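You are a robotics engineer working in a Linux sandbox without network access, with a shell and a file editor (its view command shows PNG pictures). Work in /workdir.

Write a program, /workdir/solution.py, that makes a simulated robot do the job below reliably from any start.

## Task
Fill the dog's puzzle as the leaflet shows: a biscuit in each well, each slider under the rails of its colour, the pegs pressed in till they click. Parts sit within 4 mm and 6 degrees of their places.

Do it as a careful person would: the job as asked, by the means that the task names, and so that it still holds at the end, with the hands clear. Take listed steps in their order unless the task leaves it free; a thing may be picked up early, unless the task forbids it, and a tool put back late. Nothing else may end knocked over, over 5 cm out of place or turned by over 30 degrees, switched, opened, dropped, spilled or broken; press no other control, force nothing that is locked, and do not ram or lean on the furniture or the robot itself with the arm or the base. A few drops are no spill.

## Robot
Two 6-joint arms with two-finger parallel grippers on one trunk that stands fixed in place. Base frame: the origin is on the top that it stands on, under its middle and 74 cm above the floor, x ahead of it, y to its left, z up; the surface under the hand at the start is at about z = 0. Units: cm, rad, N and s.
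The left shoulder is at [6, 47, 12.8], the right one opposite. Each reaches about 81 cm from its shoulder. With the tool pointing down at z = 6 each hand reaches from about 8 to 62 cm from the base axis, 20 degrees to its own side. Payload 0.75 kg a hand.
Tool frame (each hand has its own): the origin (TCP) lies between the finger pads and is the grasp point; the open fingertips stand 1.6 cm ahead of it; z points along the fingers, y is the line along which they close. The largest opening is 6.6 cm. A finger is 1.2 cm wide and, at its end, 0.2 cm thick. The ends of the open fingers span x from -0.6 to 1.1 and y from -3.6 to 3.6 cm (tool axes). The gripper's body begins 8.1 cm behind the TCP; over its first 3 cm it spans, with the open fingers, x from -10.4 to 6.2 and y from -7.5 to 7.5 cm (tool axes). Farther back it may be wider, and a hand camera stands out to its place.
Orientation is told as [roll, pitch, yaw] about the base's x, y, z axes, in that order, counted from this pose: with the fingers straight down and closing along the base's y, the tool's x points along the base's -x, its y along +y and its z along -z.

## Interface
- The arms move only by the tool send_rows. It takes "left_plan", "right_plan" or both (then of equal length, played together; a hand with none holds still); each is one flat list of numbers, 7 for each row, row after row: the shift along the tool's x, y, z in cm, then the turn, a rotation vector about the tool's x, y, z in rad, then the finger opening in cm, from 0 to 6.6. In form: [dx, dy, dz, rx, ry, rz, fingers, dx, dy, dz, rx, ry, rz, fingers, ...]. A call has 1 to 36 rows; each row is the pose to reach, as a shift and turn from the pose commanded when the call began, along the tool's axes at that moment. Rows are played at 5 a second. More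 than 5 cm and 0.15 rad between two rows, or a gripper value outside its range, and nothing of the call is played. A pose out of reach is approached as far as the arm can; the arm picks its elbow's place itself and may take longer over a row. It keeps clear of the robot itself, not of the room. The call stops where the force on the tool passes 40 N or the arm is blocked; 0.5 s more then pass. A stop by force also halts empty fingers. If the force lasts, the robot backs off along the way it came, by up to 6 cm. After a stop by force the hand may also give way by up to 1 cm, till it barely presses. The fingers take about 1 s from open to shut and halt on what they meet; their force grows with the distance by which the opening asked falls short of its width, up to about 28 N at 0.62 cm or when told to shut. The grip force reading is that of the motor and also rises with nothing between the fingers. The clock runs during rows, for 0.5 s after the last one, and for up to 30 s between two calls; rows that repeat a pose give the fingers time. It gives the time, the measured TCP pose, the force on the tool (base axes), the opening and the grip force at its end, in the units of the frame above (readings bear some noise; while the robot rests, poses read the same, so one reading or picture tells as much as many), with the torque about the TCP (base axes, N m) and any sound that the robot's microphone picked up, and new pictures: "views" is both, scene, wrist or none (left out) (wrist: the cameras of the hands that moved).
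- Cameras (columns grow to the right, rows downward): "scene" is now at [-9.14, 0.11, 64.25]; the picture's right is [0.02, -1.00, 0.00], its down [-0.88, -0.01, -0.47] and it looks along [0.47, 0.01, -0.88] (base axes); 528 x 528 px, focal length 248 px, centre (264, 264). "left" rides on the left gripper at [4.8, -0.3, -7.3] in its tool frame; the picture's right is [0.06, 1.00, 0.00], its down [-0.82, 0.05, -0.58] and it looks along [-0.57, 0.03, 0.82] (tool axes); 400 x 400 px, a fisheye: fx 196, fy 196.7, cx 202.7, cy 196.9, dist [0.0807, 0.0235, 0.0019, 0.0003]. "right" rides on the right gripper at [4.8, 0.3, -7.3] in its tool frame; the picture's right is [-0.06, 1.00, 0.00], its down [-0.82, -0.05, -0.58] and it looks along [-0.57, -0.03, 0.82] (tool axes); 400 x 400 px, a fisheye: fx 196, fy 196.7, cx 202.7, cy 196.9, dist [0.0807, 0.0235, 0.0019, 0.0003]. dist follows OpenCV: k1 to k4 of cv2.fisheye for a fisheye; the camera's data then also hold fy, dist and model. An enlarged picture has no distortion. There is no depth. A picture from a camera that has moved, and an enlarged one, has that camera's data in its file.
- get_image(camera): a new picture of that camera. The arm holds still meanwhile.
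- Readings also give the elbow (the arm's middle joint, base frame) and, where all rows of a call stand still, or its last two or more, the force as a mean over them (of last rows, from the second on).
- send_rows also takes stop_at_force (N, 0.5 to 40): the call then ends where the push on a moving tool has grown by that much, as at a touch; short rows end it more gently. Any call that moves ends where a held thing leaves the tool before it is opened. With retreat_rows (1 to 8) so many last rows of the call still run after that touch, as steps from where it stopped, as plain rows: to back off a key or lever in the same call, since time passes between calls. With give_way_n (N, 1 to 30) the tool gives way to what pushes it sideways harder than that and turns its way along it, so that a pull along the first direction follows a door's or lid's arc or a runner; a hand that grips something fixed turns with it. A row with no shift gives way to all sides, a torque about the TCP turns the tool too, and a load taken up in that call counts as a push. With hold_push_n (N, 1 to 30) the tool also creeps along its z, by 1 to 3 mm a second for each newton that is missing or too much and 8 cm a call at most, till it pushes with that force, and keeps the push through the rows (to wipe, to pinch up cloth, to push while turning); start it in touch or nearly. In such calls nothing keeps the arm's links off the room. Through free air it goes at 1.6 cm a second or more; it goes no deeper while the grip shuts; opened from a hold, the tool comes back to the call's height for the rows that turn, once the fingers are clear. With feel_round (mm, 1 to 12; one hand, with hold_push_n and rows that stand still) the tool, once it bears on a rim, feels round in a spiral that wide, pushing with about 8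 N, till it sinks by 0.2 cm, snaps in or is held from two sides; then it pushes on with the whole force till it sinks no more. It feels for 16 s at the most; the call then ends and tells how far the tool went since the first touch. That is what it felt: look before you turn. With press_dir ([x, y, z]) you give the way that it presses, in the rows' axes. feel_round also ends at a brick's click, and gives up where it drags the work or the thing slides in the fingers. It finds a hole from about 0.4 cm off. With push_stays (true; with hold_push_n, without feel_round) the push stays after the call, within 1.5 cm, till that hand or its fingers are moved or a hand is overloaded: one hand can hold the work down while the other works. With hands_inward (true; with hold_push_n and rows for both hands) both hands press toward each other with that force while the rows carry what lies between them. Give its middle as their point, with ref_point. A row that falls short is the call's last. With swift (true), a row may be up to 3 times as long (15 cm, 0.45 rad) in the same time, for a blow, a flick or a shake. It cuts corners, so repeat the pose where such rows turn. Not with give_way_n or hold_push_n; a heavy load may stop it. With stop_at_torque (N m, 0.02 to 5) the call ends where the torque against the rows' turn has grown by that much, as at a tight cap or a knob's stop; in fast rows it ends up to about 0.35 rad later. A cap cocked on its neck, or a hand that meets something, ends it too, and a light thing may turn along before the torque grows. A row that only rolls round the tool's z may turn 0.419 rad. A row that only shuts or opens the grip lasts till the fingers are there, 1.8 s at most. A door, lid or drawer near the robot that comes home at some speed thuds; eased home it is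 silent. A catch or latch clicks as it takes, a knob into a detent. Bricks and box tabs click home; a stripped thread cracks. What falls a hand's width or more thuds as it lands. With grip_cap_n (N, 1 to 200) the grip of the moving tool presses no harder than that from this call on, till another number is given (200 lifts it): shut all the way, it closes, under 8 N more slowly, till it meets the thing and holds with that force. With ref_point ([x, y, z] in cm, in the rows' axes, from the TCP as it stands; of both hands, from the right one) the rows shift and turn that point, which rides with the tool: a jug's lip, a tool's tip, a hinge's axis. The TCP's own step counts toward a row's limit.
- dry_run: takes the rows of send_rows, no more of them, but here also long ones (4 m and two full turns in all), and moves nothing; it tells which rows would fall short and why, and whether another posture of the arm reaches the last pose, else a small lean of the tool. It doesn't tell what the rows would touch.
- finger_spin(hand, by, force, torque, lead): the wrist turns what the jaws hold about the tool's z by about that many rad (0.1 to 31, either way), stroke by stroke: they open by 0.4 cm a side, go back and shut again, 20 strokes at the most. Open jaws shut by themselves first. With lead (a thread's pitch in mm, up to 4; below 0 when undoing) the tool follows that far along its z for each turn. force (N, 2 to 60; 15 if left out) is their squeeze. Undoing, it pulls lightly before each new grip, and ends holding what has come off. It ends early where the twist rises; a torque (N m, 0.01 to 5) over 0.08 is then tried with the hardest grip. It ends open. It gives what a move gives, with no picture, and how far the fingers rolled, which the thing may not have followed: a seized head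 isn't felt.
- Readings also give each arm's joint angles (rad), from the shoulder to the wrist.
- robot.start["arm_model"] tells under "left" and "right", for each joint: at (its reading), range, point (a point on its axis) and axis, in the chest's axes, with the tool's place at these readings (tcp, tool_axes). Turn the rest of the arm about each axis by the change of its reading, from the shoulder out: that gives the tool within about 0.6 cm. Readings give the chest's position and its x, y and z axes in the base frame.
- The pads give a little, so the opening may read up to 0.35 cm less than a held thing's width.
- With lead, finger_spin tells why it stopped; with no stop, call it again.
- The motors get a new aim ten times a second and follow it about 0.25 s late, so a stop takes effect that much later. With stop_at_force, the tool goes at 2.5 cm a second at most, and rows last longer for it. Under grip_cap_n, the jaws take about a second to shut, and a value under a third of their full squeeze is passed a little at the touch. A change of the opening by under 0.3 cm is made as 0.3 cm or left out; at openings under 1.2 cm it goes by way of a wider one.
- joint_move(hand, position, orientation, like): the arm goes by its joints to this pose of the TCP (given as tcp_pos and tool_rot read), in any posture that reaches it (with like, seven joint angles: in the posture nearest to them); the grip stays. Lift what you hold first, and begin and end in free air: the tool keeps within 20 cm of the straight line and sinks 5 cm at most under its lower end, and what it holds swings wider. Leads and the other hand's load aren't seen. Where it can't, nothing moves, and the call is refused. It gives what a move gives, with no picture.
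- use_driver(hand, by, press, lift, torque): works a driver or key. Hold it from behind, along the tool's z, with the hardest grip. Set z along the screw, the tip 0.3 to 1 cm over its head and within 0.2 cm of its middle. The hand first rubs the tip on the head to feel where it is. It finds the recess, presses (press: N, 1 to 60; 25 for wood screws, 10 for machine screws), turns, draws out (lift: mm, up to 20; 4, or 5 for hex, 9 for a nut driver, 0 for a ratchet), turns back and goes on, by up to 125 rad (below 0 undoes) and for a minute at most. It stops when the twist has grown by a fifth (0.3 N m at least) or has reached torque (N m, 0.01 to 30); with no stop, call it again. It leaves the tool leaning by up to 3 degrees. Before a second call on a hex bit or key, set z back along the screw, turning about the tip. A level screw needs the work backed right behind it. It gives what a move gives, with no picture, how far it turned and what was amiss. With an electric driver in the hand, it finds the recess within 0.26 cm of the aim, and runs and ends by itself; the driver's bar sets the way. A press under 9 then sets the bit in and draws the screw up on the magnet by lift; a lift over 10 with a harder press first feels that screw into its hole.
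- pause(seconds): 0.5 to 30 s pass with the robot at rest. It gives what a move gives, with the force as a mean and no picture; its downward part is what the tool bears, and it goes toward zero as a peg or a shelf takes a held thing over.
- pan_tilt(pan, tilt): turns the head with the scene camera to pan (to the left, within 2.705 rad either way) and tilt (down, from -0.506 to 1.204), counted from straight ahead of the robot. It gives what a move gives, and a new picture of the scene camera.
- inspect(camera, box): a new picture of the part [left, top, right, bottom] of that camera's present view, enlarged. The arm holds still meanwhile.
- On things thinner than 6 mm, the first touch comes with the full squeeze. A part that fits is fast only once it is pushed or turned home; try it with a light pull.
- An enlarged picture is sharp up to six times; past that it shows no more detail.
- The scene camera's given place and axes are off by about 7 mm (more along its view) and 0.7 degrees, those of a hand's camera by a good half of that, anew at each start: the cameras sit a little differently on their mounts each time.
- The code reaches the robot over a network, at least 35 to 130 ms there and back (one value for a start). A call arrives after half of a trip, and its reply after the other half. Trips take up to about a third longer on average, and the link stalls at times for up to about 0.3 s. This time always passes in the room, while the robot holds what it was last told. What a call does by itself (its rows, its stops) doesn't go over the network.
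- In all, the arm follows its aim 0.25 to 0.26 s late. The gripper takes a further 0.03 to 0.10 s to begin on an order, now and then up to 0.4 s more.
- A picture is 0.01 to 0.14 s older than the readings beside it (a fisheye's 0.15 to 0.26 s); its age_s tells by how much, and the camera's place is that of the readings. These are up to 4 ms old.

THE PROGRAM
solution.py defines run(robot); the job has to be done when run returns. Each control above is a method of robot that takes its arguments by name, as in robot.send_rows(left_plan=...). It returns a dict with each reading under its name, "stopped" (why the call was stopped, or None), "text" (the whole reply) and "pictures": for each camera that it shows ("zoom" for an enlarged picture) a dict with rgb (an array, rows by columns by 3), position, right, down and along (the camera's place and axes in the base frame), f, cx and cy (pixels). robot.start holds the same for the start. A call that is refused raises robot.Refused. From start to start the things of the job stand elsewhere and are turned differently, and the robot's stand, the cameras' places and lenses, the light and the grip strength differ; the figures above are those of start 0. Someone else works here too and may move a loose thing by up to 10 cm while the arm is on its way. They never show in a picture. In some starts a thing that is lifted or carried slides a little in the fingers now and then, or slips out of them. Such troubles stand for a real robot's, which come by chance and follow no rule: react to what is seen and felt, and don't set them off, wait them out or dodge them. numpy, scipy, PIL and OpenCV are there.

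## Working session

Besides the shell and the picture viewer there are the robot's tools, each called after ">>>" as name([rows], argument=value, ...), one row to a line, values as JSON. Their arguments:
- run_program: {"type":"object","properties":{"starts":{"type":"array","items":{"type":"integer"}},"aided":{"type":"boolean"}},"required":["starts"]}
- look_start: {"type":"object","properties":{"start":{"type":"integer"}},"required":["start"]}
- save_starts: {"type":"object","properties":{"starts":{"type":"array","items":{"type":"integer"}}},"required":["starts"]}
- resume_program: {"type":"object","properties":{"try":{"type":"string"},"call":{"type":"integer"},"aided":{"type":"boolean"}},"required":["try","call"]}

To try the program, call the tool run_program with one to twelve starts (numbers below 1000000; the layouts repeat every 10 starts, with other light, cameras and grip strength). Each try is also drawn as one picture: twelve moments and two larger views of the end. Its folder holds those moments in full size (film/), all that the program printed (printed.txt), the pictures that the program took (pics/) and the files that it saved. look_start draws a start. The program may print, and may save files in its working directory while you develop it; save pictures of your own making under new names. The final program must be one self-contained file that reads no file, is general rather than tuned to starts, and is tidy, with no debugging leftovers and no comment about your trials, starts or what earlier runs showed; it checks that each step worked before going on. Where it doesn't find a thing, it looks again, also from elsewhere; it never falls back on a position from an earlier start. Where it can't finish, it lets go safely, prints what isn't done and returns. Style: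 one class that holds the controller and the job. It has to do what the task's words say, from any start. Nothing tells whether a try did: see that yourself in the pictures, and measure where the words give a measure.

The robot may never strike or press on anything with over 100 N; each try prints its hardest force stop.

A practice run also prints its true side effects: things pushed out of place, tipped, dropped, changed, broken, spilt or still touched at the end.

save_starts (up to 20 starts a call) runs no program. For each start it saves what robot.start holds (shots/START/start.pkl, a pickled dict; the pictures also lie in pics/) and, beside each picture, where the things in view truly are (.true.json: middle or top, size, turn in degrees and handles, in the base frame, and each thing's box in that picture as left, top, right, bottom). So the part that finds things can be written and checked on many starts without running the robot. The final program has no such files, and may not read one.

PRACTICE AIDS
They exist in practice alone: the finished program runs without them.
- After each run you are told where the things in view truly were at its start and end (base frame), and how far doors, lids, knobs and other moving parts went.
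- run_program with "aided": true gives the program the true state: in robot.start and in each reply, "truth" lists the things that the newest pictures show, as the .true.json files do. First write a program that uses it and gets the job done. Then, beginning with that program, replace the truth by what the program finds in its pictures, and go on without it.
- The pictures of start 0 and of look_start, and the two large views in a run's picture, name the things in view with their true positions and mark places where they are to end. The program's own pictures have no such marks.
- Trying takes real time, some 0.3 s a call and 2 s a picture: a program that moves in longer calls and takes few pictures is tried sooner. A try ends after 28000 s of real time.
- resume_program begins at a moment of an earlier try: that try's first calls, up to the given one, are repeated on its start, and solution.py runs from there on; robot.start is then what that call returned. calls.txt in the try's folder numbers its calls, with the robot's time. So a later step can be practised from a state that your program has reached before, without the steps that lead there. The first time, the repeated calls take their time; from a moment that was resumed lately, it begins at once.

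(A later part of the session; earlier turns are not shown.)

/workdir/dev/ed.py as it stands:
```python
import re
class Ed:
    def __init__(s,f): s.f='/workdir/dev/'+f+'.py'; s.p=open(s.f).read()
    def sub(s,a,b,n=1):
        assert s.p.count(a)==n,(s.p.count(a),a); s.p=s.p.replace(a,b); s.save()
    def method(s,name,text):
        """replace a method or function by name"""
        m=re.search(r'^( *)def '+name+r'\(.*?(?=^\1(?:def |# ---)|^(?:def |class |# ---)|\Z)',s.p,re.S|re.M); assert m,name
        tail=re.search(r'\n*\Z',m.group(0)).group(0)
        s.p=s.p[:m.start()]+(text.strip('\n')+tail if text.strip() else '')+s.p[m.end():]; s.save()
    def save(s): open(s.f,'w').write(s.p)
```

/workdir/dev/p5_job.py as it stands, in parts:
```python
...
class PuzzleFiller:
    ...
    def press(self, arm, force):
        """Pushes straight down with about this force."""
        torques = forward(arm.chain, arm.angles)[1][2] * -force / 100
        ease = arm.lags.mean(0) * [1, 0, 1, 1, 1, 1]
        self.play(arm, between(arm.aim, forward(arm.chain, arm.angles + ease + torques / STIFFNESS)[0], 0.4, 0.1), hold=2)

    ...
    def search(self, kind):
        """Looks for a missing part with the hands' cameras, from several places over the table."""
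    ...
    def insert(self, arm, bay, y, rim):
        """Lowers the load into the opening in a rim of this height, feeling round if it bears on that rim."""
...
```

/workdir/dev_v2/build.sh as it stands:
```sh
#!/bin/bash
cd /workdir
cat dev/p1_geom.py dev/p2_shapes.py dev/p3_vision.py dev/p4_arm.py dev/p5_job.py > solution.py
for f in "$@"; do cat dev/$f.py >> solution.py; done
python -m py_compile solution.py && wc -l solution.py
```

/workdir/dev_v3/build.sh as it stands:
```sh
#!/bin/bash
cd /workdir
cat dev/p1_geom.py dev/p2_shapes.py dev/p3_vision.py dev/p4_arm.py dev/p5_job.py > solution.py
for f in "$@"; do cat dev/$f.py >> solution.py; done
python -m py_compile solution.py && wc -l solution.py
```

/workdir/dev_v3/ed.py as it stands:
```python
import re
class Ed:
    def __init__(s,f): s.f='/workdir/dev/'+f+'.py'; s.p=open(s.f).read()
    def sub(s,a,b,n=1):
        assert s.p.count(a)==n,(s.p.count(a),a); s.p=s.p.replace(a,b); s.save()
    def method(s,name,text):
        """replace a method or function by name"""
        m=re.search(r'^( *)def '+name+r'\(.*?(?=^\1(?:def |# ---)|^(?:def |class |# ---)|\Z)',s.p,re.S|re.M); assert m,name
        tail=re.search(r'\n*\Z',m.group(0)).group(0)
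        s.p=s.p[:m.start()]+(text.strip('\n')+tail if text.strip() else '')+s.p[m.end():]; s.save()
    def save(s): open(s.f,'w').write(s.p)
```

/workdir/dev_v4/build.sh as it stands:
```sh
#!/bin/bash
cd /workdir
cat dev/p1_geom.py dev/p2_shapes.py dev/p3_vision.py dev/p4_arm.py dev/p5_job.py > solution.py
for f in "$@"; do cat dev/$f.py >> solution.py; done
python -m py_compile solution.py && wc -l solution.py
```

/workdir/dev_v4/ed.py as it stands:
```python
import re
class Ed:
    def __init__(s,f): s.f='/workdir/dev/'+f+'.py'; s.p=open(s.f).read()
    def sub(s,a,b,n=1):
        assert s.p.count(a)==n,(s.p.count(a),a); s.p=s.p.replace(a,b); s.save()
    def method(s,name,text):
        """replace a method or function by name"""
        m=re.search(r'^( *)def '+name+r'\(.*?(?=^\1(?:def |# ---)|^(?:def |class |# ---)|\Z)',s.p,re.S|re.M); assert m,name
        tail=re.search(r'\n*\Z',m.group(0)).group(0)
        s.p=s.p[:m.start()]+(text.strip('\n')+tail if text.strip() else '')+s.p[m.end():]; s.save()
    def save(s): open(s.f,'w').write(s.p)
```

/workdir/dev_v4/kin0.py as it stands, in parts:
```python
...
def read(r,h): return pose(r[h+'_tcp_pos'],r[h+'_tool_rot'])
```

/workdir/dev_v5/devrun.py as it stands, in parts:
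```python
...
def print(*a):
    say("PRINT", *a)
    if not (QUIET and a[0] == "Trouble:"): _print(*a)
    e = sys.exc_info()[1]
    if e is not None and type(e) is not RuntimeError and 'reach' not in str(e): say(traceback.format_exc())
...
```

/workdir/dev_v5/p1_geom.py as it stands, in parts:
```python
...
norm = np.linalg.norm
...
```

```bash
cd /workdir; for r in 113 115 119; do echo "#### $r"; n=$(grep -n "PRINT Trouble" runs/028_start$r/log.txt | head -1 | cut -d: -f1); sed -n "$((n-9)),$((n+12))p" runs/028_start$r/log.txt | cut -c1-240; done; grep -h -B1 -A2 UNLIKELY runs/028_start11[0167]/log.txt | cut -c1-220
```

```text
#### 113
  move #293 l T to [ 4.01 -3.29  4.8 ] off [-0.11 -0.11  0.11] [-0.5 -0.1  0.2] F [  3. -12.  -2.] lag [ -5. -33.  -1.   3.   3.  -6.] load [ 3.89 -3.33  2.39] w 2.11
  grip [3.2] -> 3.0 0.0
  move #295 l  to [ 3.99 -2.46  9.3 ] off [-0.03  0.05  0.08] [-0.   0.1 -0. ] F [ 0. -1. -3.] lag [ -1. -35. -16.   0.   1.   2.]
look 51 #296 left corr [ 0.09 -0.48  0.03] [-0.2  0.1 -0.2] all 0.73/332 brd 0.72 | slider 0.57 at [ 4.   -3.56  2.4 ] yaw 0.0 lean [0. 0.]
  move #297 l  to [ 9.44 32.19 10.01] off [-0.07  0.09 -0.04] [-0.  -0.2  0. ] F [ 3. -2. -0.] lag [ -2. -29.  -0.   1.  -5.   0.]
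look 52 #298 left corr [0. 0. 0.] [0. 0. 0.] all 0.00/0 brd 0.00 | slider 0.97 at [ 9.51 32.07  0.9 ] yaw -2.6 lean [ 0.5 -0.2]
== pick slider t=328.3 #299 direct z-axis [-0.   -0.17 -0.98] y-axis [ 1.   -0.02 -0.  ] open 4.20 room 10.38
  move #300 l  to [ 9.52 31.92  5.74] off [-0.03 -0.19  0.02] [-0.1 -0.3 -0.1] F [0. 0. 2.] lag [-7. -1.  2.  4. -1. -7.]
look 53 #301 left corr [0. 0. 0.] [0. 0. 0.] all 0.34/69 brd 0.34 | slider 0.00 at [ 9.51 32.07  0.9 ] yaw -2.6 lean [ 0.5 -0.2]
PRINT Trouble: the slider isn't where it was
  move #302 l  to [15.37 40.09 24.38] off [ 0.06 -0.11  0.13] [ 0.1 -0.2 -0.2] F [ 1. -1. -2.] lag [ -9. -33. -10.   2.   0.  -1.]
  command #303 moved [-0.08  0.09 -0.18] in 0.8s F [1. 0. 2.]
survey 54 #306 board [15.75 -0.78] 1.8 wall 61.25 seated 7 s3 [ 4.9 25.5  0.9] | p [  6.6 -23.2   0.9] | p [  6.3 -31.2   0.9] | p [ 13.1 -23.5   0.9] | p [ 12.8 -31.4   0.9]
  move #307 l  to [ 4.86 25.52 10.01] off [-0.06  0.05 -0.03] [-0.   0.2  0.3] F [-1. -1.  2.] lag [-1.  1. -0.  1. -3. -3.]
look 55 #308 left corr [-0.11  0.1  -0.1 ] [ 0.2  0.2 -0.1] all 0.60/74 brd 0.60 | slider 0.97 at [ 4.84 25.47  0.83] yaw -1.6 lean [ 0.2 -0. ]
== pick slider t=347.7 #309 direct z-axis [ 0.   -0.17 -0.98] y-axis [1. 0. 0.] open 4.20 room 9.29
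  move #310 l  to [ 4.84 25.33  5.67] off [ 0.28 -0.02  0.12] [-0.2 -0.2  0.3] F [-0.  0.  2.] lag [ 1. -1.  6.  3. -4. -2.]
look 56 #311 left corr [ 0.03 -0.09  0.14] [0.1 0.  0.1] all 0.46/116 brd 0.46 | slider 0.93 at [ 4.88 25.24  0.86] yaw -1.4 lean [ 0.2 -1.4]
  settle 2 left [ 0.02  0.11 -0.06] [-0.1 -0.4 -0.3]
  move #314 l  to [ 4.88 25.03  3.7 ] off [-0.14  0.09  0.14] [-0.1  0.2 -0.1] F [ 0. -0.  2.] lag [-1.  6.  2. -1. -9.  1.]
  settle 1 left [-0.   -0.15 -0.09] [0.  0.2 0.1]
  grip [  0. 200.] -> 2.07 23.3
#### 115
  move #37 r  to [4.   3.82 3.35] off [0.01 0.13 0.19] [ 0.2 -0.1  0. ] F [1. 1. 2.] lag [-1. -2. -6.  3.  2.  0.] load [4.01 3.73 1.39] w 1.1
  grip [1.61] -> 1.61 0.1
  move #39 r  to [3.99 3.91 7.94] off [-0.05 -0.08 -0.47] [-0.4  0.3 -0.1] F [-1. -1. -2.] lag [ -0. -32. -17.   0.   6.  -0.]
look 8 #40 right corr [-0.02  0.02 -0.01] [ 0.1 -0.1 -0. ] all 0.79/479 brd 0.79 | biscuit 0.88 at [4.01 3.67 0.7 ] yaw -0.2 lean [0. 0.]
  move #41 r  to [ -0.07 -25.45  10.  ] off [0.05 0.32 0.36] [ 0.1 -0.2  0.1] F [ 2.  3. -0.] lag [ -8. -32.   7.   4.  -7.  -5.]
look 9 #42 right corr [-0.    0.02 -0.03] [-0.1 -0.1  0. ] all 0.83/202 brd 0.77 | biscuit 0.94 at [ -0.03 -25.46   0.87] yaw 78.6 lean [-0.  -0.1]
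== pick biscuit t=65.2 #43 direct z-axis [ 0. -0. -1.] y-axis [ 0.18  0.98 -0.  ] open 2.16 room 1.94
  move #44 r  to [  0.28 -25.53   5.09] off [ 0.04 -0.    0.08] [ 0.2  0.1 -0.4] F [ 2. -1.  2.] lag [-2.  1.  1. -0. -4. -4.]
look 10 #45 right corr [0.01 0.03 0.05] [-0.   0.1  0. ] all 0.72/70 brd 0.00 | biscuit 0.00 at [ -0.03 -25.46   0.87] yaw 78.6 lean [-0.  -0.1]
PRINT Trouble: the biscuit isn't where it was
  move #46 r  to [  8.9  -40.54  24.12] off [ 0.05 -0.2   0.1 ] [-0.1 -0.  -0.1] F [-1.  1. -3.] lag [  4. -31. -12.   2.   2.   2.]
  command #47 moved [-0.05  0.12 -0.02] in 0.8s F [ 0. -0.  2.]
survey 11 #50 board [20.77 -0.22] 1.0 wall 60.75 seated 1 b [ -0.6 -30.3   0.9] | b [ -1.2 -35.2   0.9] | b [  7.5 -28.8   0.9] | s0 [-0.9 22.8  0.9] | s1 [ 0.6 32.3  0.9] | s2 [ 8.  21.4  0.9] | s3 [ 9.5 30.9  0.9] | p [  7.8 -24.7   0.9] 
  move #51 r  to [  7.46 -28.78  10.  ] off [0.08 0.16 0.07] [0.1 0.2 0.1] F [ 0. -0.  3.] lag [ 2. -6.  9. -3. -8.  2.]
look 12 #52 right corr [-0.    0.06 -0.03] [ 0.1  0.3 -0. ] all 0.89/135 brd 0.00 | biscuit 0.92 at [  7.44 -28.73   0.87] yaw 82.5 lean [-0.1 -0.1]
== pick biscuit t=80.2 #57 direct z-axis [ 0.57 -0.06 -0.82] y-axis [ 0.11  0.99 -0.  ] open 1.61 room 0.04
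  move #58 r  to [  6.96 -28.67   5.04] off [-0.18 -0.02  0.01] [0.2 0.3 0.1] F [1. 0. 2.] lag [ -1.   4.   3. -10.  -6.   7.]
look 13 #59 right corr [ 0.03 -0.07  0.01] [-0.  -0.2 -0.3] all 0.67/100 brd 0.00 | biscuit 0.82 at [  7.46 -28.76   0.9 ] yaw 82.4 lean [ 0.1 -0.2]
  settle 1 left [ 0.17 -0.04 -0.06] [-0.6  0.  -0.4]
  move #61 r  to [  6.99 -28.7    3.07] off [-0.12 -0.   -0.01] [ 0.1 -0.1  0.3] F [-1.  0.  2.] lag [-6.  6. -5.  2. -1. -5.]
  grip [0. 6.] -> 1.32 5.4
  move #63 r T to [  6.86 -28.74   4.57] off [-0.01  0.    0.07] [ 0.5  0.2 -0.2] F [ 0. -0. -4.] lag [ -1. -24. -14.  -5.   7.   2.] load [  7.44 -28.8    2.57] w 1.15
#### 119
  press 19 -> [ 4.04 -7.85  1.27] yaw -0.1 lean [0.3 0.4] F [ 1.9  3.2 13.4] w 2.55
  press 24 -> [ 4.04 -7.84  1.19] yaw -0.1 lean [0.3 0.3] F [ 2.2  3.8 17.4] w 2.55
  press 28 -> [ 4.01 -7.92  1.12] yaw -0.0 lean [0.4 0.4] F [ 2.4  4.5 20.2] w 2.55
  press 32 -> [ 4.04 -7.92  1.02] yaw -0.0 lean [0.4 0.3] F [ 3.6  6.9 25.7] w 2.55
  press 35 -> [ 4.03 -7.9   0.93] yaw 0.0 lean [0.4 0.2] F [ 4.8  8.6 25.7] w 2.55
  press 0 -> [ 4.05 -7.92  0.92] yaw 0.1 lean [0.4 0.3] F [-1.7 -3.1  4. ] w 2.52
  grip [3.7] -> 3.72 0.1
  move #337 r  to [ 4.14 -7.51 10.72] off [-0.08  0.   -0.08] [-0.   0.2  0.1] F [ 0.  1. -3.] lag [ -2. -34. -14.  -0.   5.   4.]
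look 74 #338 right corr [ 0.03  0.   -0.04] [-0.1  0.1  0. ] all 0.91/255 brd 0.92 | peg 0.96 at [ 4.01 -7.74  1.  ] yaw 0.1 lean [ 0.6 -1.7]
PRINT Trouble: the peg doesn't sit right
  move #339 r  to [ 10.29 -34.41  23.93] off [-0.01  0.06  0.13] [ 0.1  0.  -0.1] F [4. 1. 2.] lag [ -7. -35.   3.   2.   0.  -0.]
  command #340 moved [-0.1  -0.06 -0.16] in 0.8s F [1. 0. 1.]
survey 75 #343 board [22.96 -4.78] -4.6 wall 56.25 seated 10 p [ 3.1 -7.6  2.4] | p [ 14.1 -30.3   0.9]
  move #344 r  to [ 3.1 -7.6 10. ] off [-0.07  0.03 -0.11] [-0.1  0.1  0. ] F [-1. -3.  0.] lag [  1.  -3. -14.  -1.  -0.  -0.]
look 76 #345 right corr [-0.   -0.03  0.08] [-0.  -0.1 -0.1] all 0.91/285 brd 0.93 | peg 0.96 at [ 4.   -7.74  1.05] yaw -85.5 lean [ 0.2 -2. ]
== pick peg t=495.5 #346 direct z-axis [ 0.  0. -1.] y-axis [-0.86  0.51 -0.  ] open 4.60 room 1.25
  move #347 r  to [ 4.15 -7.63  8.35] off [ 0.1  -0.16  0.1 ] [-0.3  0.1 -0.3] F [-1.  0.  2.] lag [ -3.  -2.   5.   4. -11.  -6.]
look 77 #348 right corr [-0.   -0.04 -0.06] [0.2 0.2 0. ] all 0.91/233 brd 0.93 | peg 0.97 at [ 4.01 -7.74  0.99] yaw -85.5 lean [ 0.8 -2. ]
  settle 1 left [-0.09  0.07  0.06] [ 0.   0.3 -0.1]
  move #350 r  to [ 4.21 -7.62  6.29] off [-0.03 -0.07 -0.07] [-0.4  0.3  0.2] F [1. 1. 3.] lag [ -2.  -5.   6.   5. -12.  -0.]
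  grip [  0. 200.] -> 2.58 24.0
  press 8 -> [ 4.04 -7.76  0.98] yaw -26.1 lean [ 0.1 -1.6] F [ 0.2  0.8 10.8] w 2.58
  grip [3.2] -> 3.15 0.1
  UNLIKELY slider
look 39 #171 left corr [ 0.   -0.   -0.04] [-0.  0. -0.] all 0.79/188 brd 0.79 | slider 0.94 at [-3.99  9.9   2.27] yaw -0.1 lean [0.3 1.5]
  grip [ 0. 10.] -> 2.1 8.4
--
  grip [3.2] -> 3.15 0.0
  UNLIKELY slider
look 47 #201 left corr [-0.02 -0.03 -0.02] [ 0.  -0.2  0. ] all 0.61/251 brd 0.63 | slider 0.93 at [  4.02 -10.27   2.27] yaw -0.7 lean [ 0.6 -0.4]
  grip [ 0. 10.] -> 2.1 7.8
--
  grip [3.2] -> 3.26 0.0
  UNLIKELY slider
look 47 #205 left corr [-0.03 -0.02  0.04] [ 0.1 -0.2  0.1] all 0.63/234 brd 0.66 | slider 0.80 at [  3.95 -10.28   2.21] yaw -0.4 lean [ 0.2 -1.1]
  grip [ 0. 10.] -> 2.11 7.6
--
  move #207 l  to [ 4.04 -2.35  9.46] off [-0.06  0.06 -0.01] [-0.   0.  -0.2] F [-0. -0. -3.] lag [ -1. -34. -10.  -1.   2.   5.]
  UNLIKELY slider
look 50 #208 left corr [ 0.03 -0.16  0.01] [ 0.1  0.1 -0.1] all 0.77/315 brd 0.76 | slider 0.88 at [ 4.07 -3.52  2.47] yaw -0.1 lean [-0.1 -1. ]
  move #209 l  to [13.9  29.89 10.  ] off [ 0.14 -0.25  0.1 ] [-0.1 -0.4  0. ] F [ 3. -3. -1.] lag [ -7. -37.   3.   1.   4.  -3.]
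--
  grip [3.2] -> 3.16 0.0
  UNLIKELY slider
look 47 #198 left corr [ 0.02 -0.01  0.05] [-0.3  0.2 -0.2] all 0.68/232 brd 0.68 | slider 0.94 at [ -4.01 -10.17   2.23] yaw 0.3 lean [-0.   0.6]
  grip [ 0. 10.] -> 2.11 9.4
--
  grip [3.2] -> 3.16 0.0
  UNLIKELY slider
look 55 #231 left corr [-0.05 -0.05 -0.01] [-0.  -0.5  0.1] all 0.67/251 brd 0.69 | slider 0.68 at [  4.02 -10.02   2.22] yaw 0.4 lean [ 0.6 -0.4]
  grip [ 0. 10.] -> 2.11 8.7
```

```bash
cd /workdir; n=$(grep -n "PRINT Trouble" runs/028_start119/log.txt | head -1 | cut -d: -f1); sed -n "$((n-15)),$((n-9))p;$((n+12)),$((n+26))p" runs/028_start119/log.txt | cut -c1-200; cat > dev/xpress.py <<'EOF'
import glob,re,sys,numpy as np,collections
np.set_printoptions(precision=1,suppress=True,linewidth=200)
V=lambda s:np.array(s.split(),float)
by=collections.defaultdict(list); click=collections.defaultdict(list)
for f in sorted(sum((glob.glob(f'runs/{a}/log.txt') for a in sys.argv[1:]),[])):
    L=open(f).read().split('\n')
    for i,l in enumerate(L):
        m=re.search(r'press (\d+) -> \[([^\]]*)\].* F \[([^\]]*)\]',l)
        if not m or int(m.group(1))<8: continue
        F=V(m.group(3)); c='snap' in L[i-1]
        (click if c else by)[int(m.group(1))].append((F[2],np.linalg.norm(F),V(m.group(2))[2]))
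for name,d in (('no click',by),('click',click)):
    print(name)
    for k in sorted(d):
        a=np.array(d[k]); print(k,len(a),'Fz',np.percentile(a[:,0],[0,10,50,90,100]),'|F|',np.percentile(a[:,1],[0,50,90,100]),'z',np.percentile(a[:,2],[0,50,100]).round(2).tolist())
EOF
python dev/xpress.py '01*' '02*'; grep -h "force stop\|stopped'" runs/02[0-8]*/log.txt | grep -v "sank" | cut -c1-200 | head
```

```text
  settle 3 left [-0.01 -0.    0.03] [-0.2 -0.3 -0.4]
  move #325 r  to [ 4.   -7.41  8.69] off [ 0.04  0.02 -0.03] [ 0.1 -0.1 -0.1] F [1. 0. 1.] lag [ 3. -2.  1.  0. -3.  1.] load [ 4.05 -7.68  3.37] w 2.55
  move #326 r  to [ 4.   -7.41  8.04] off [-0.09 -0.02 -0.03] [ 0.1 -0.1 -0.2] F [1. 0. 3.] lag [ 0.  0. -4.  4.  0. -6.] load [ 3.92 -7.74  2.72] w 2.55
  move #327 r T to [ 4.   -7.41  7.14] off [ 0.04 -0.01  0.12] [ 0.1 -0.1 -0.2] F [0. 0. 4.] lag [-6.  2. -1.  5. -3. -8.] load [ 4.04 -7.72  1.97] w 2.55
  press 8 -> [ 4.04 -7.74  1.85] yaw -0.2 lean [ 0.1 -0. ] F [0.2 0.6 6.6] w 2.55
  press 14 -> [ 4.   -7.79  1.48] yaw -0.3 lean [0.3 0.2] F [1.9 4.  7. ] w 2.55
  press 19 -> [ 4.04 -7.85  1.27] yaw -0.1 lean [0.3 0.4] F [ 1.9  3.2 13.4] w 2.55
  press 8 -> [ 4.04 -7.76  0.98] yaw -26.1 lean [ 0.1 -1.6] F [ 0.2  0.8 10.8] w 2.58
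  press 14 -> [ 4.05 -7.74  0.96] yaw -26.0 lean [ 0.1 -1.7] F [ 1.   2.3 19.1] w 2.58
  press 19 -> [ 4.05 -7.76  0.93] yaw -26.1 lean [ 0.1 -1.8] F [ 1.8  3.2 20.2] w 2.58
  #355 t=507.5 send_rows {'heard': 'snap'}
  press 24 -> [ 4.04 -7.73  0.84] yaw -26.1 lean [ 0.1 -1.9] F [ 2.1  3.9 21.4] w 2.58
  press 0 -> [ 4.06 -7.73  0.84] yaw -26.1 lean [ 0.1 -1.9] F [-1.8 -3.4  7.1] w 2.58
  grip [3.7] -> 3.67 0.1
  move #358 r  to [ 4.26 -7.68 10.55] off [-0.12  0.05  0.03] [0.3 0.  0.1] F [-1.  1. -2.] lag [ -3. -31. -18.  -1.   6.  -0.]
look 78 #359 right corr [ 0.04  0.02 -0.02] [-0.   0.   0.1] all 0.90/247 brd 0.91 | peg 0.96 at [ 4.   -7.74  0.86] yaw -26.1 lean [ 0.5 -1.8]
  move #360 r  to [ 14.06 -30.28  10.01] off [-0.03 -0.12 -0.11] [ 0.1 -0.2 -0.1] F [ 3.  1. -1.] lag [ -1. -30.  -2.  -0.  -1.   1.]
look 79 #361 right corr [0. 0. 0.] [0. 0. 0.] all 0.45/4 brd 0.45 | peg 0.89 at [ 14.17 -30.24   0.95] yaw -85.5 lean [-1.  -0.5]
== pick peg t=517.5 #362 direct z-axis [ 0.  0. -1.] y-axis [-0.36  0.93 -0.  ] open 4.60 room 2.54
  move #363 r  to [ 14.37 -30.16   8.25] off [-0.01 -0.15  0.14] [ 0.1 -0.4 -0.1] F [-0.  1.  2.] lag [ 7.  6. -3. -0. -1.  4.]
look 80 #364 right corr [0. 0. 0.] [0. 0. 0.] all 0.00/1 brd 0.00 | peg 0.87 at [ 14.19 -30.23   0.91] yaw -85.5 lean [-1.1 -0.8]
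  settle 1 left [ 0.04  0.01 -0.01] [-0.2 -0.   0.3]
no click
8 248 Fz [ 3.9  5.7  7.2 11.9 16.4] |F| [ 4.1  7.6 12.3 17. ] z [0.78, 1.48, 1.95]
14 244 Fz [ 5.9  7.1 12.9 16.3 19.1] |F| [ 6.5 13.1 16.9 20. ] z [0.89, 1.27, 1.83]
19 197 Fz [ 9.9 14.6 16.3 19.6 24.6] |F| [11.  16.6 20.1 25.2] z [0.8, 1.15, 1.69]
24 105 Fz [14.6 17.5 19.3 22.2 28. ] |F| [15.9 19.7 22.6 29.1] z [0.76, 1.11, 1.68]
28 30 Fz [18.6 19.5 21.1 23.7 28.5] |F| [19.4 21.6 25.  28.8] z [0.74, 1.04, 1.52]
32 6 Fz [22.4 22.4 24.5 25.4 25.7] |F| [23.1 25.6 26.4 26.9] z [0.87, 0.93, 1.02]
35 2 Fz [25.7 25.8 25.9 26.1 26.2] |F| [27.1 27.3 27.5 27.5] z [0.84, 0.88, 0.93]
click
14 3 Fz [13.5 13.6 14.1 16.3 16.8] |F| [13.5 14.7 19.5 20.7] z [0.68, 0.76, 0.79]
19 47 Fz [13.2 15.2 17.4 20.8 23. ] |F| [14.1 18.  21.9 24.7] z [0.65, 0.74, 0.88]
24 92 Fz [15.2 17.2 20.4 25.  27.6] |F| [15.9 21.  25.8 30.1] z [0.49, 0.74, 0.9]
28 75 Fz [17.4 18.5 21.8 26.2 28.9] |F| [17.8 22.3 27.  29.2] z [0.49, 0.74, 0.84]
32 24 Fz [19.  21.9 24.4 29.1 29.4] |F| [20.7 25.4 29.7 30.1] z [0.52, 0.7, 0.87]
35 4 Fz [23.  23.2 25.4 27.2 27.3] |F| [24.3 26.7 28.4 28.4] z [0.64, 0.76, 0.81]
  #410 t=582.1 send_rows {'stopped': 'stopped in row 3 (left hand): the held thing left the tool; the commanded pose is now the measured one'}
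  #466 t=656.9 send_rows {'stopped': 'stopped in row 21 (right hand): the held thing left the tool; the commanded pose is now the measured one', 'heard': 'thud'}
  #164 t=241.2 send_rows {'stopped': 'stopped in row 2 (right hand): the force on the tool passed its limit at 42 N (the readings are from after the stop); the commanded pose is now the measured one',
  #294 t=261.0 send_rows {'stopped': 'stopped in row 4 (right hand): the force on the tool passed its limit at 49 N (the readings are from after the stop); the commanded pose is now the measured one',
  #324 t=315.1 send_rows {'stopped': 'stopped in row 4 (right hand): the force on the tool passed its limit at 51 N (the readings are from after the stop); the commanded pose is now the measured one',
  #466 t=593.9 send_rows {'stopped': 'stopped in row 4 (right hand): the force on the tool passed its limit at 48 N (the readings are from after the stop); the commanded pose is now the measured one',
  #539 t=739.9 send_rows {'stopped': 'stopped in row 2 (right hand): the force on the tool passed its limit at 41 N (the readings are from after the stop); the commanded pose is now the measured one',
  #83 t=141.7 send_rows {'stopped': 'stopped in row 3 (left hand): the held thing left the tool; the commanded pose is now the measured one'}
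  #105 t=137.8 send_rows {'stopped': 'stopped in row 6 (right hand): the held thing left the tool; the commanded pose is now the measured one'}
  #86 t=141.0 send_rows {'stopped': 'stopped in row 4 (left hand): the held thing left the tool; the commanded pose is now the measured one'}
```

```bash
cd /workdir; cat > /tmp/e2.py <<'EOF'
import sys; sys.path.insert(0,'/workdir/dev')
from ed import Ed
e=Ed('p5_job')
e.sub('''        for force in (8, 14, 19, 24, 28, 32, 35):
            self.press(arm, force)
            if bay.clicked or any("snap" in sound or "click" in sound for sound in self.sounds):
                bay.clicked = True
                break
        else:
            bay.presses += 1
            bay.clicked = bay.presses > 1  # a peg that twice stands the full force is home
''','''        for force in (8, 14, 19, 24, 28, 32, 36, 40, 44):
            self.press(arm, force)
            bay.clicked |= any("snap" in sound or "click" in sound for sound in self.sounds)
            if bay.clicked or norm(self.reply[arm.side + "_wrist_force"]) > FULL_FORCE:
                break
        bay.presses += 1
        bay.clicked |= bay.presses > 1  # a peg that twice stands the full force is home
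''')
e.sub('ROUNDS = 25\n','FULL_FORCE = 32\nROUNDS = 25\n')
EOF
python /tmp/e2.py; dev/build.sh; awk 'length>120{print FILENAME":"FNR": "length": "$0}' dev/p[1-5]_{geom,shapes,vision,arm,job}.py 2>/dev/null | sed 's/dev\///'
```

```text
1518 solution.py
p2_shapes.py:45: 125:     plate = [(i * x, j * y, z) for x, y in ((2.98, 2.04), (2.73, 2.29)) for i in (1, -1) for j in (1, -1) for z in (0, 0.58)]
p2_shapes.py:72: 122:     sections = [(-3.6, -2.5, 2.2, 0.45, 2.6), (-4.6, -3, 3, 0.5, 2.9), (-5.8, -3, 3.1, 0.5, 3), (-8.1, -2.2, 2.2, 0.6, 3)]
p3_vision.py:116: 124:         like[:, rim.paint == paint] = [sample(picture[key][paint], spots[rim.paint == paint]) for key in ("maps", "glossy")]
p3_vision.py:169: 125:             used -= np.linalg.solve(rows.T @ (rows * weights[:, None]) + np.eye(len(used)), rows.T @ (weights * miss) + used)
p5_job.py:30: 121:             SimpleNamespace(side=side, sign=sign, chain=chain_of(robot.start, side), opening=6.6, squeeze=200, load=None,
p5_job.py:38: 126:         self.bays = [SimpleNamespace(x=side * CHANNEL_X, end=end, paint=None, presses=0, clicked=False) for side, end in BAYS]
p5_job.py:53: 123:             arm.read[:3, :3] = Rotation.from_euler("xyz", reply[arm.side + "_tool_rot"]).as_matrix() @ FINGERS_DOWN[:3, :3]
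p5_job.py:91: 123:         """Whether the arm takes a pose with a well bent elbow, and well off the wall, the leaflet and its joints' ends."""
p5_job.py:107: 127:         return {arm.side + "_plan": np.ravel([[*gap(inv(arm.aim) @ pose, np.eye(4)), arm.opening] for pose in poses]).tolist()}
p5_job.py:193: 122:         self.play(arm, between(arm.aim, forward(arm.chain, arm.angles + ease + torques / STIFFNESS)[0], 0.4, 0.1), hold=2)
p5_job.py:323: 130:             seated = [thing(part.shape, inv(camera) @ pose @ inv(self.board.pose) @ part.pose) for part in self.parts if part.bay]
p5_job.py:387: 125:                 score, pose = best_match(picture, camera, like, pixel, shape, sum(ATTITUDES[kind], []), self.level_at(place))
p5_job.py:391: 125:             apart = all(norm((centre_of(part) - centre_of(other))[:2]) > 1.9 for other in self.parts if other.paint == paint)
p5_job.py:393: 121:                 part.pose = fit(picture, camera, [0] * 6, [part], [(0.4, 0.4, 0, 0, 0, 0.15)], reaches=(4, 2.5)).poses[0]
p5_job.py:399: 124:             spots = apply(part.pose, [[(x, y, 1.3) for x in np.linspace(-1.5, 1.5, 13)] for y in np.linspace(-0.7, 0.7, 7)])
p5_job.py:418: 129:         self.trays = [np.float32([ground_point(picture, camera, pixel, TRAY_TOP)[:2] for pixel in tray[:, 0]]) for tray in trays]
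p5_job.py:539: 126:             fits = [fit(view.picture, view.camera, [0] * 6, [thing(part.shape, guess)], [slack], view.blinds, (12, 6, 3, 2.5))
p5_job.py:542: 126:                 if free and part.kind != "peg" and room_between(thing(part.shape, found.poses[0]), self.bare_board()) < -0.45:
p5_job.py:564: 121:         """Measures a part that lies free. Near its bay, the few ways in which it can lie in that are the likely ones."""
p5_job.py:568: 121:         if is_toppled(part) or abs(across) > 1.5 or not -1.5 < -along * bay.end < (10 if part.kind == "slider" else 1.5):
p5_job.py:604: 127:         """The hand's yaws, tilts and skews on a part, each with whether it can then go straight to its bay, and its bother."""
p5_job.py:618: 132:             direct = tilt in easy and not is_toppled(part) and (skew == 0 or part.kind == "biscuit")  # the fingers square a biscuit
p5_job.py:620: 126:                 ways.append((yaw, tilt, skew, direct, 2 * abs(skew) + (2 * abs(tilt - easy[0]) if direct else 2 + abs(tilt))))
p5_job.py:624: 123:         """The handiest grip that keeps clear of the part's neighbours; its hold is the tool's pose in the part's frame."""
p5_job.py:635: 129:         for (yaw, tilt, skew, direct, bother), roll in product(self.ways_to_take(arm, part, bay), (0, 0.17, -0.17, 0.35, -0.35)):
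p5_job.py:644: 129:                 rooms = np.array([self.room_for(thing(finger_shape(opening) + [HAND_BODY], tool), part) for opening in openings])
p5_job.py:676: 121:         squared = shift(point[0], 0, point[2]) @ turn(*np.cross(across * np.sign(across[1]), (0, 1, 0))) @ shift(*-point)
p5_job.py:720: 136:         goals = [shift(x, y * arm.sign) @ attitude for x in (8, 4, 0) for y in (22, 17, 27) if not self.level_at((x + 5, y * arm.sign))]
p5_job.py:721: 131:         goal = max(goals, key=lambda goal: min(3.0 if self.at_ease(arm, shift(z=8) @ goal) and self.clears_body(arm, goal) else -9,
p5_job.py:745: 124:         """Lines the load up at the first height, and lowers it in steps, each of which makes up for the last one's miss."""
p5_job.py:812: 123:         """Brings the nearest loose part of this kind to its place with the arm on its side, or to where that is easier."""
```

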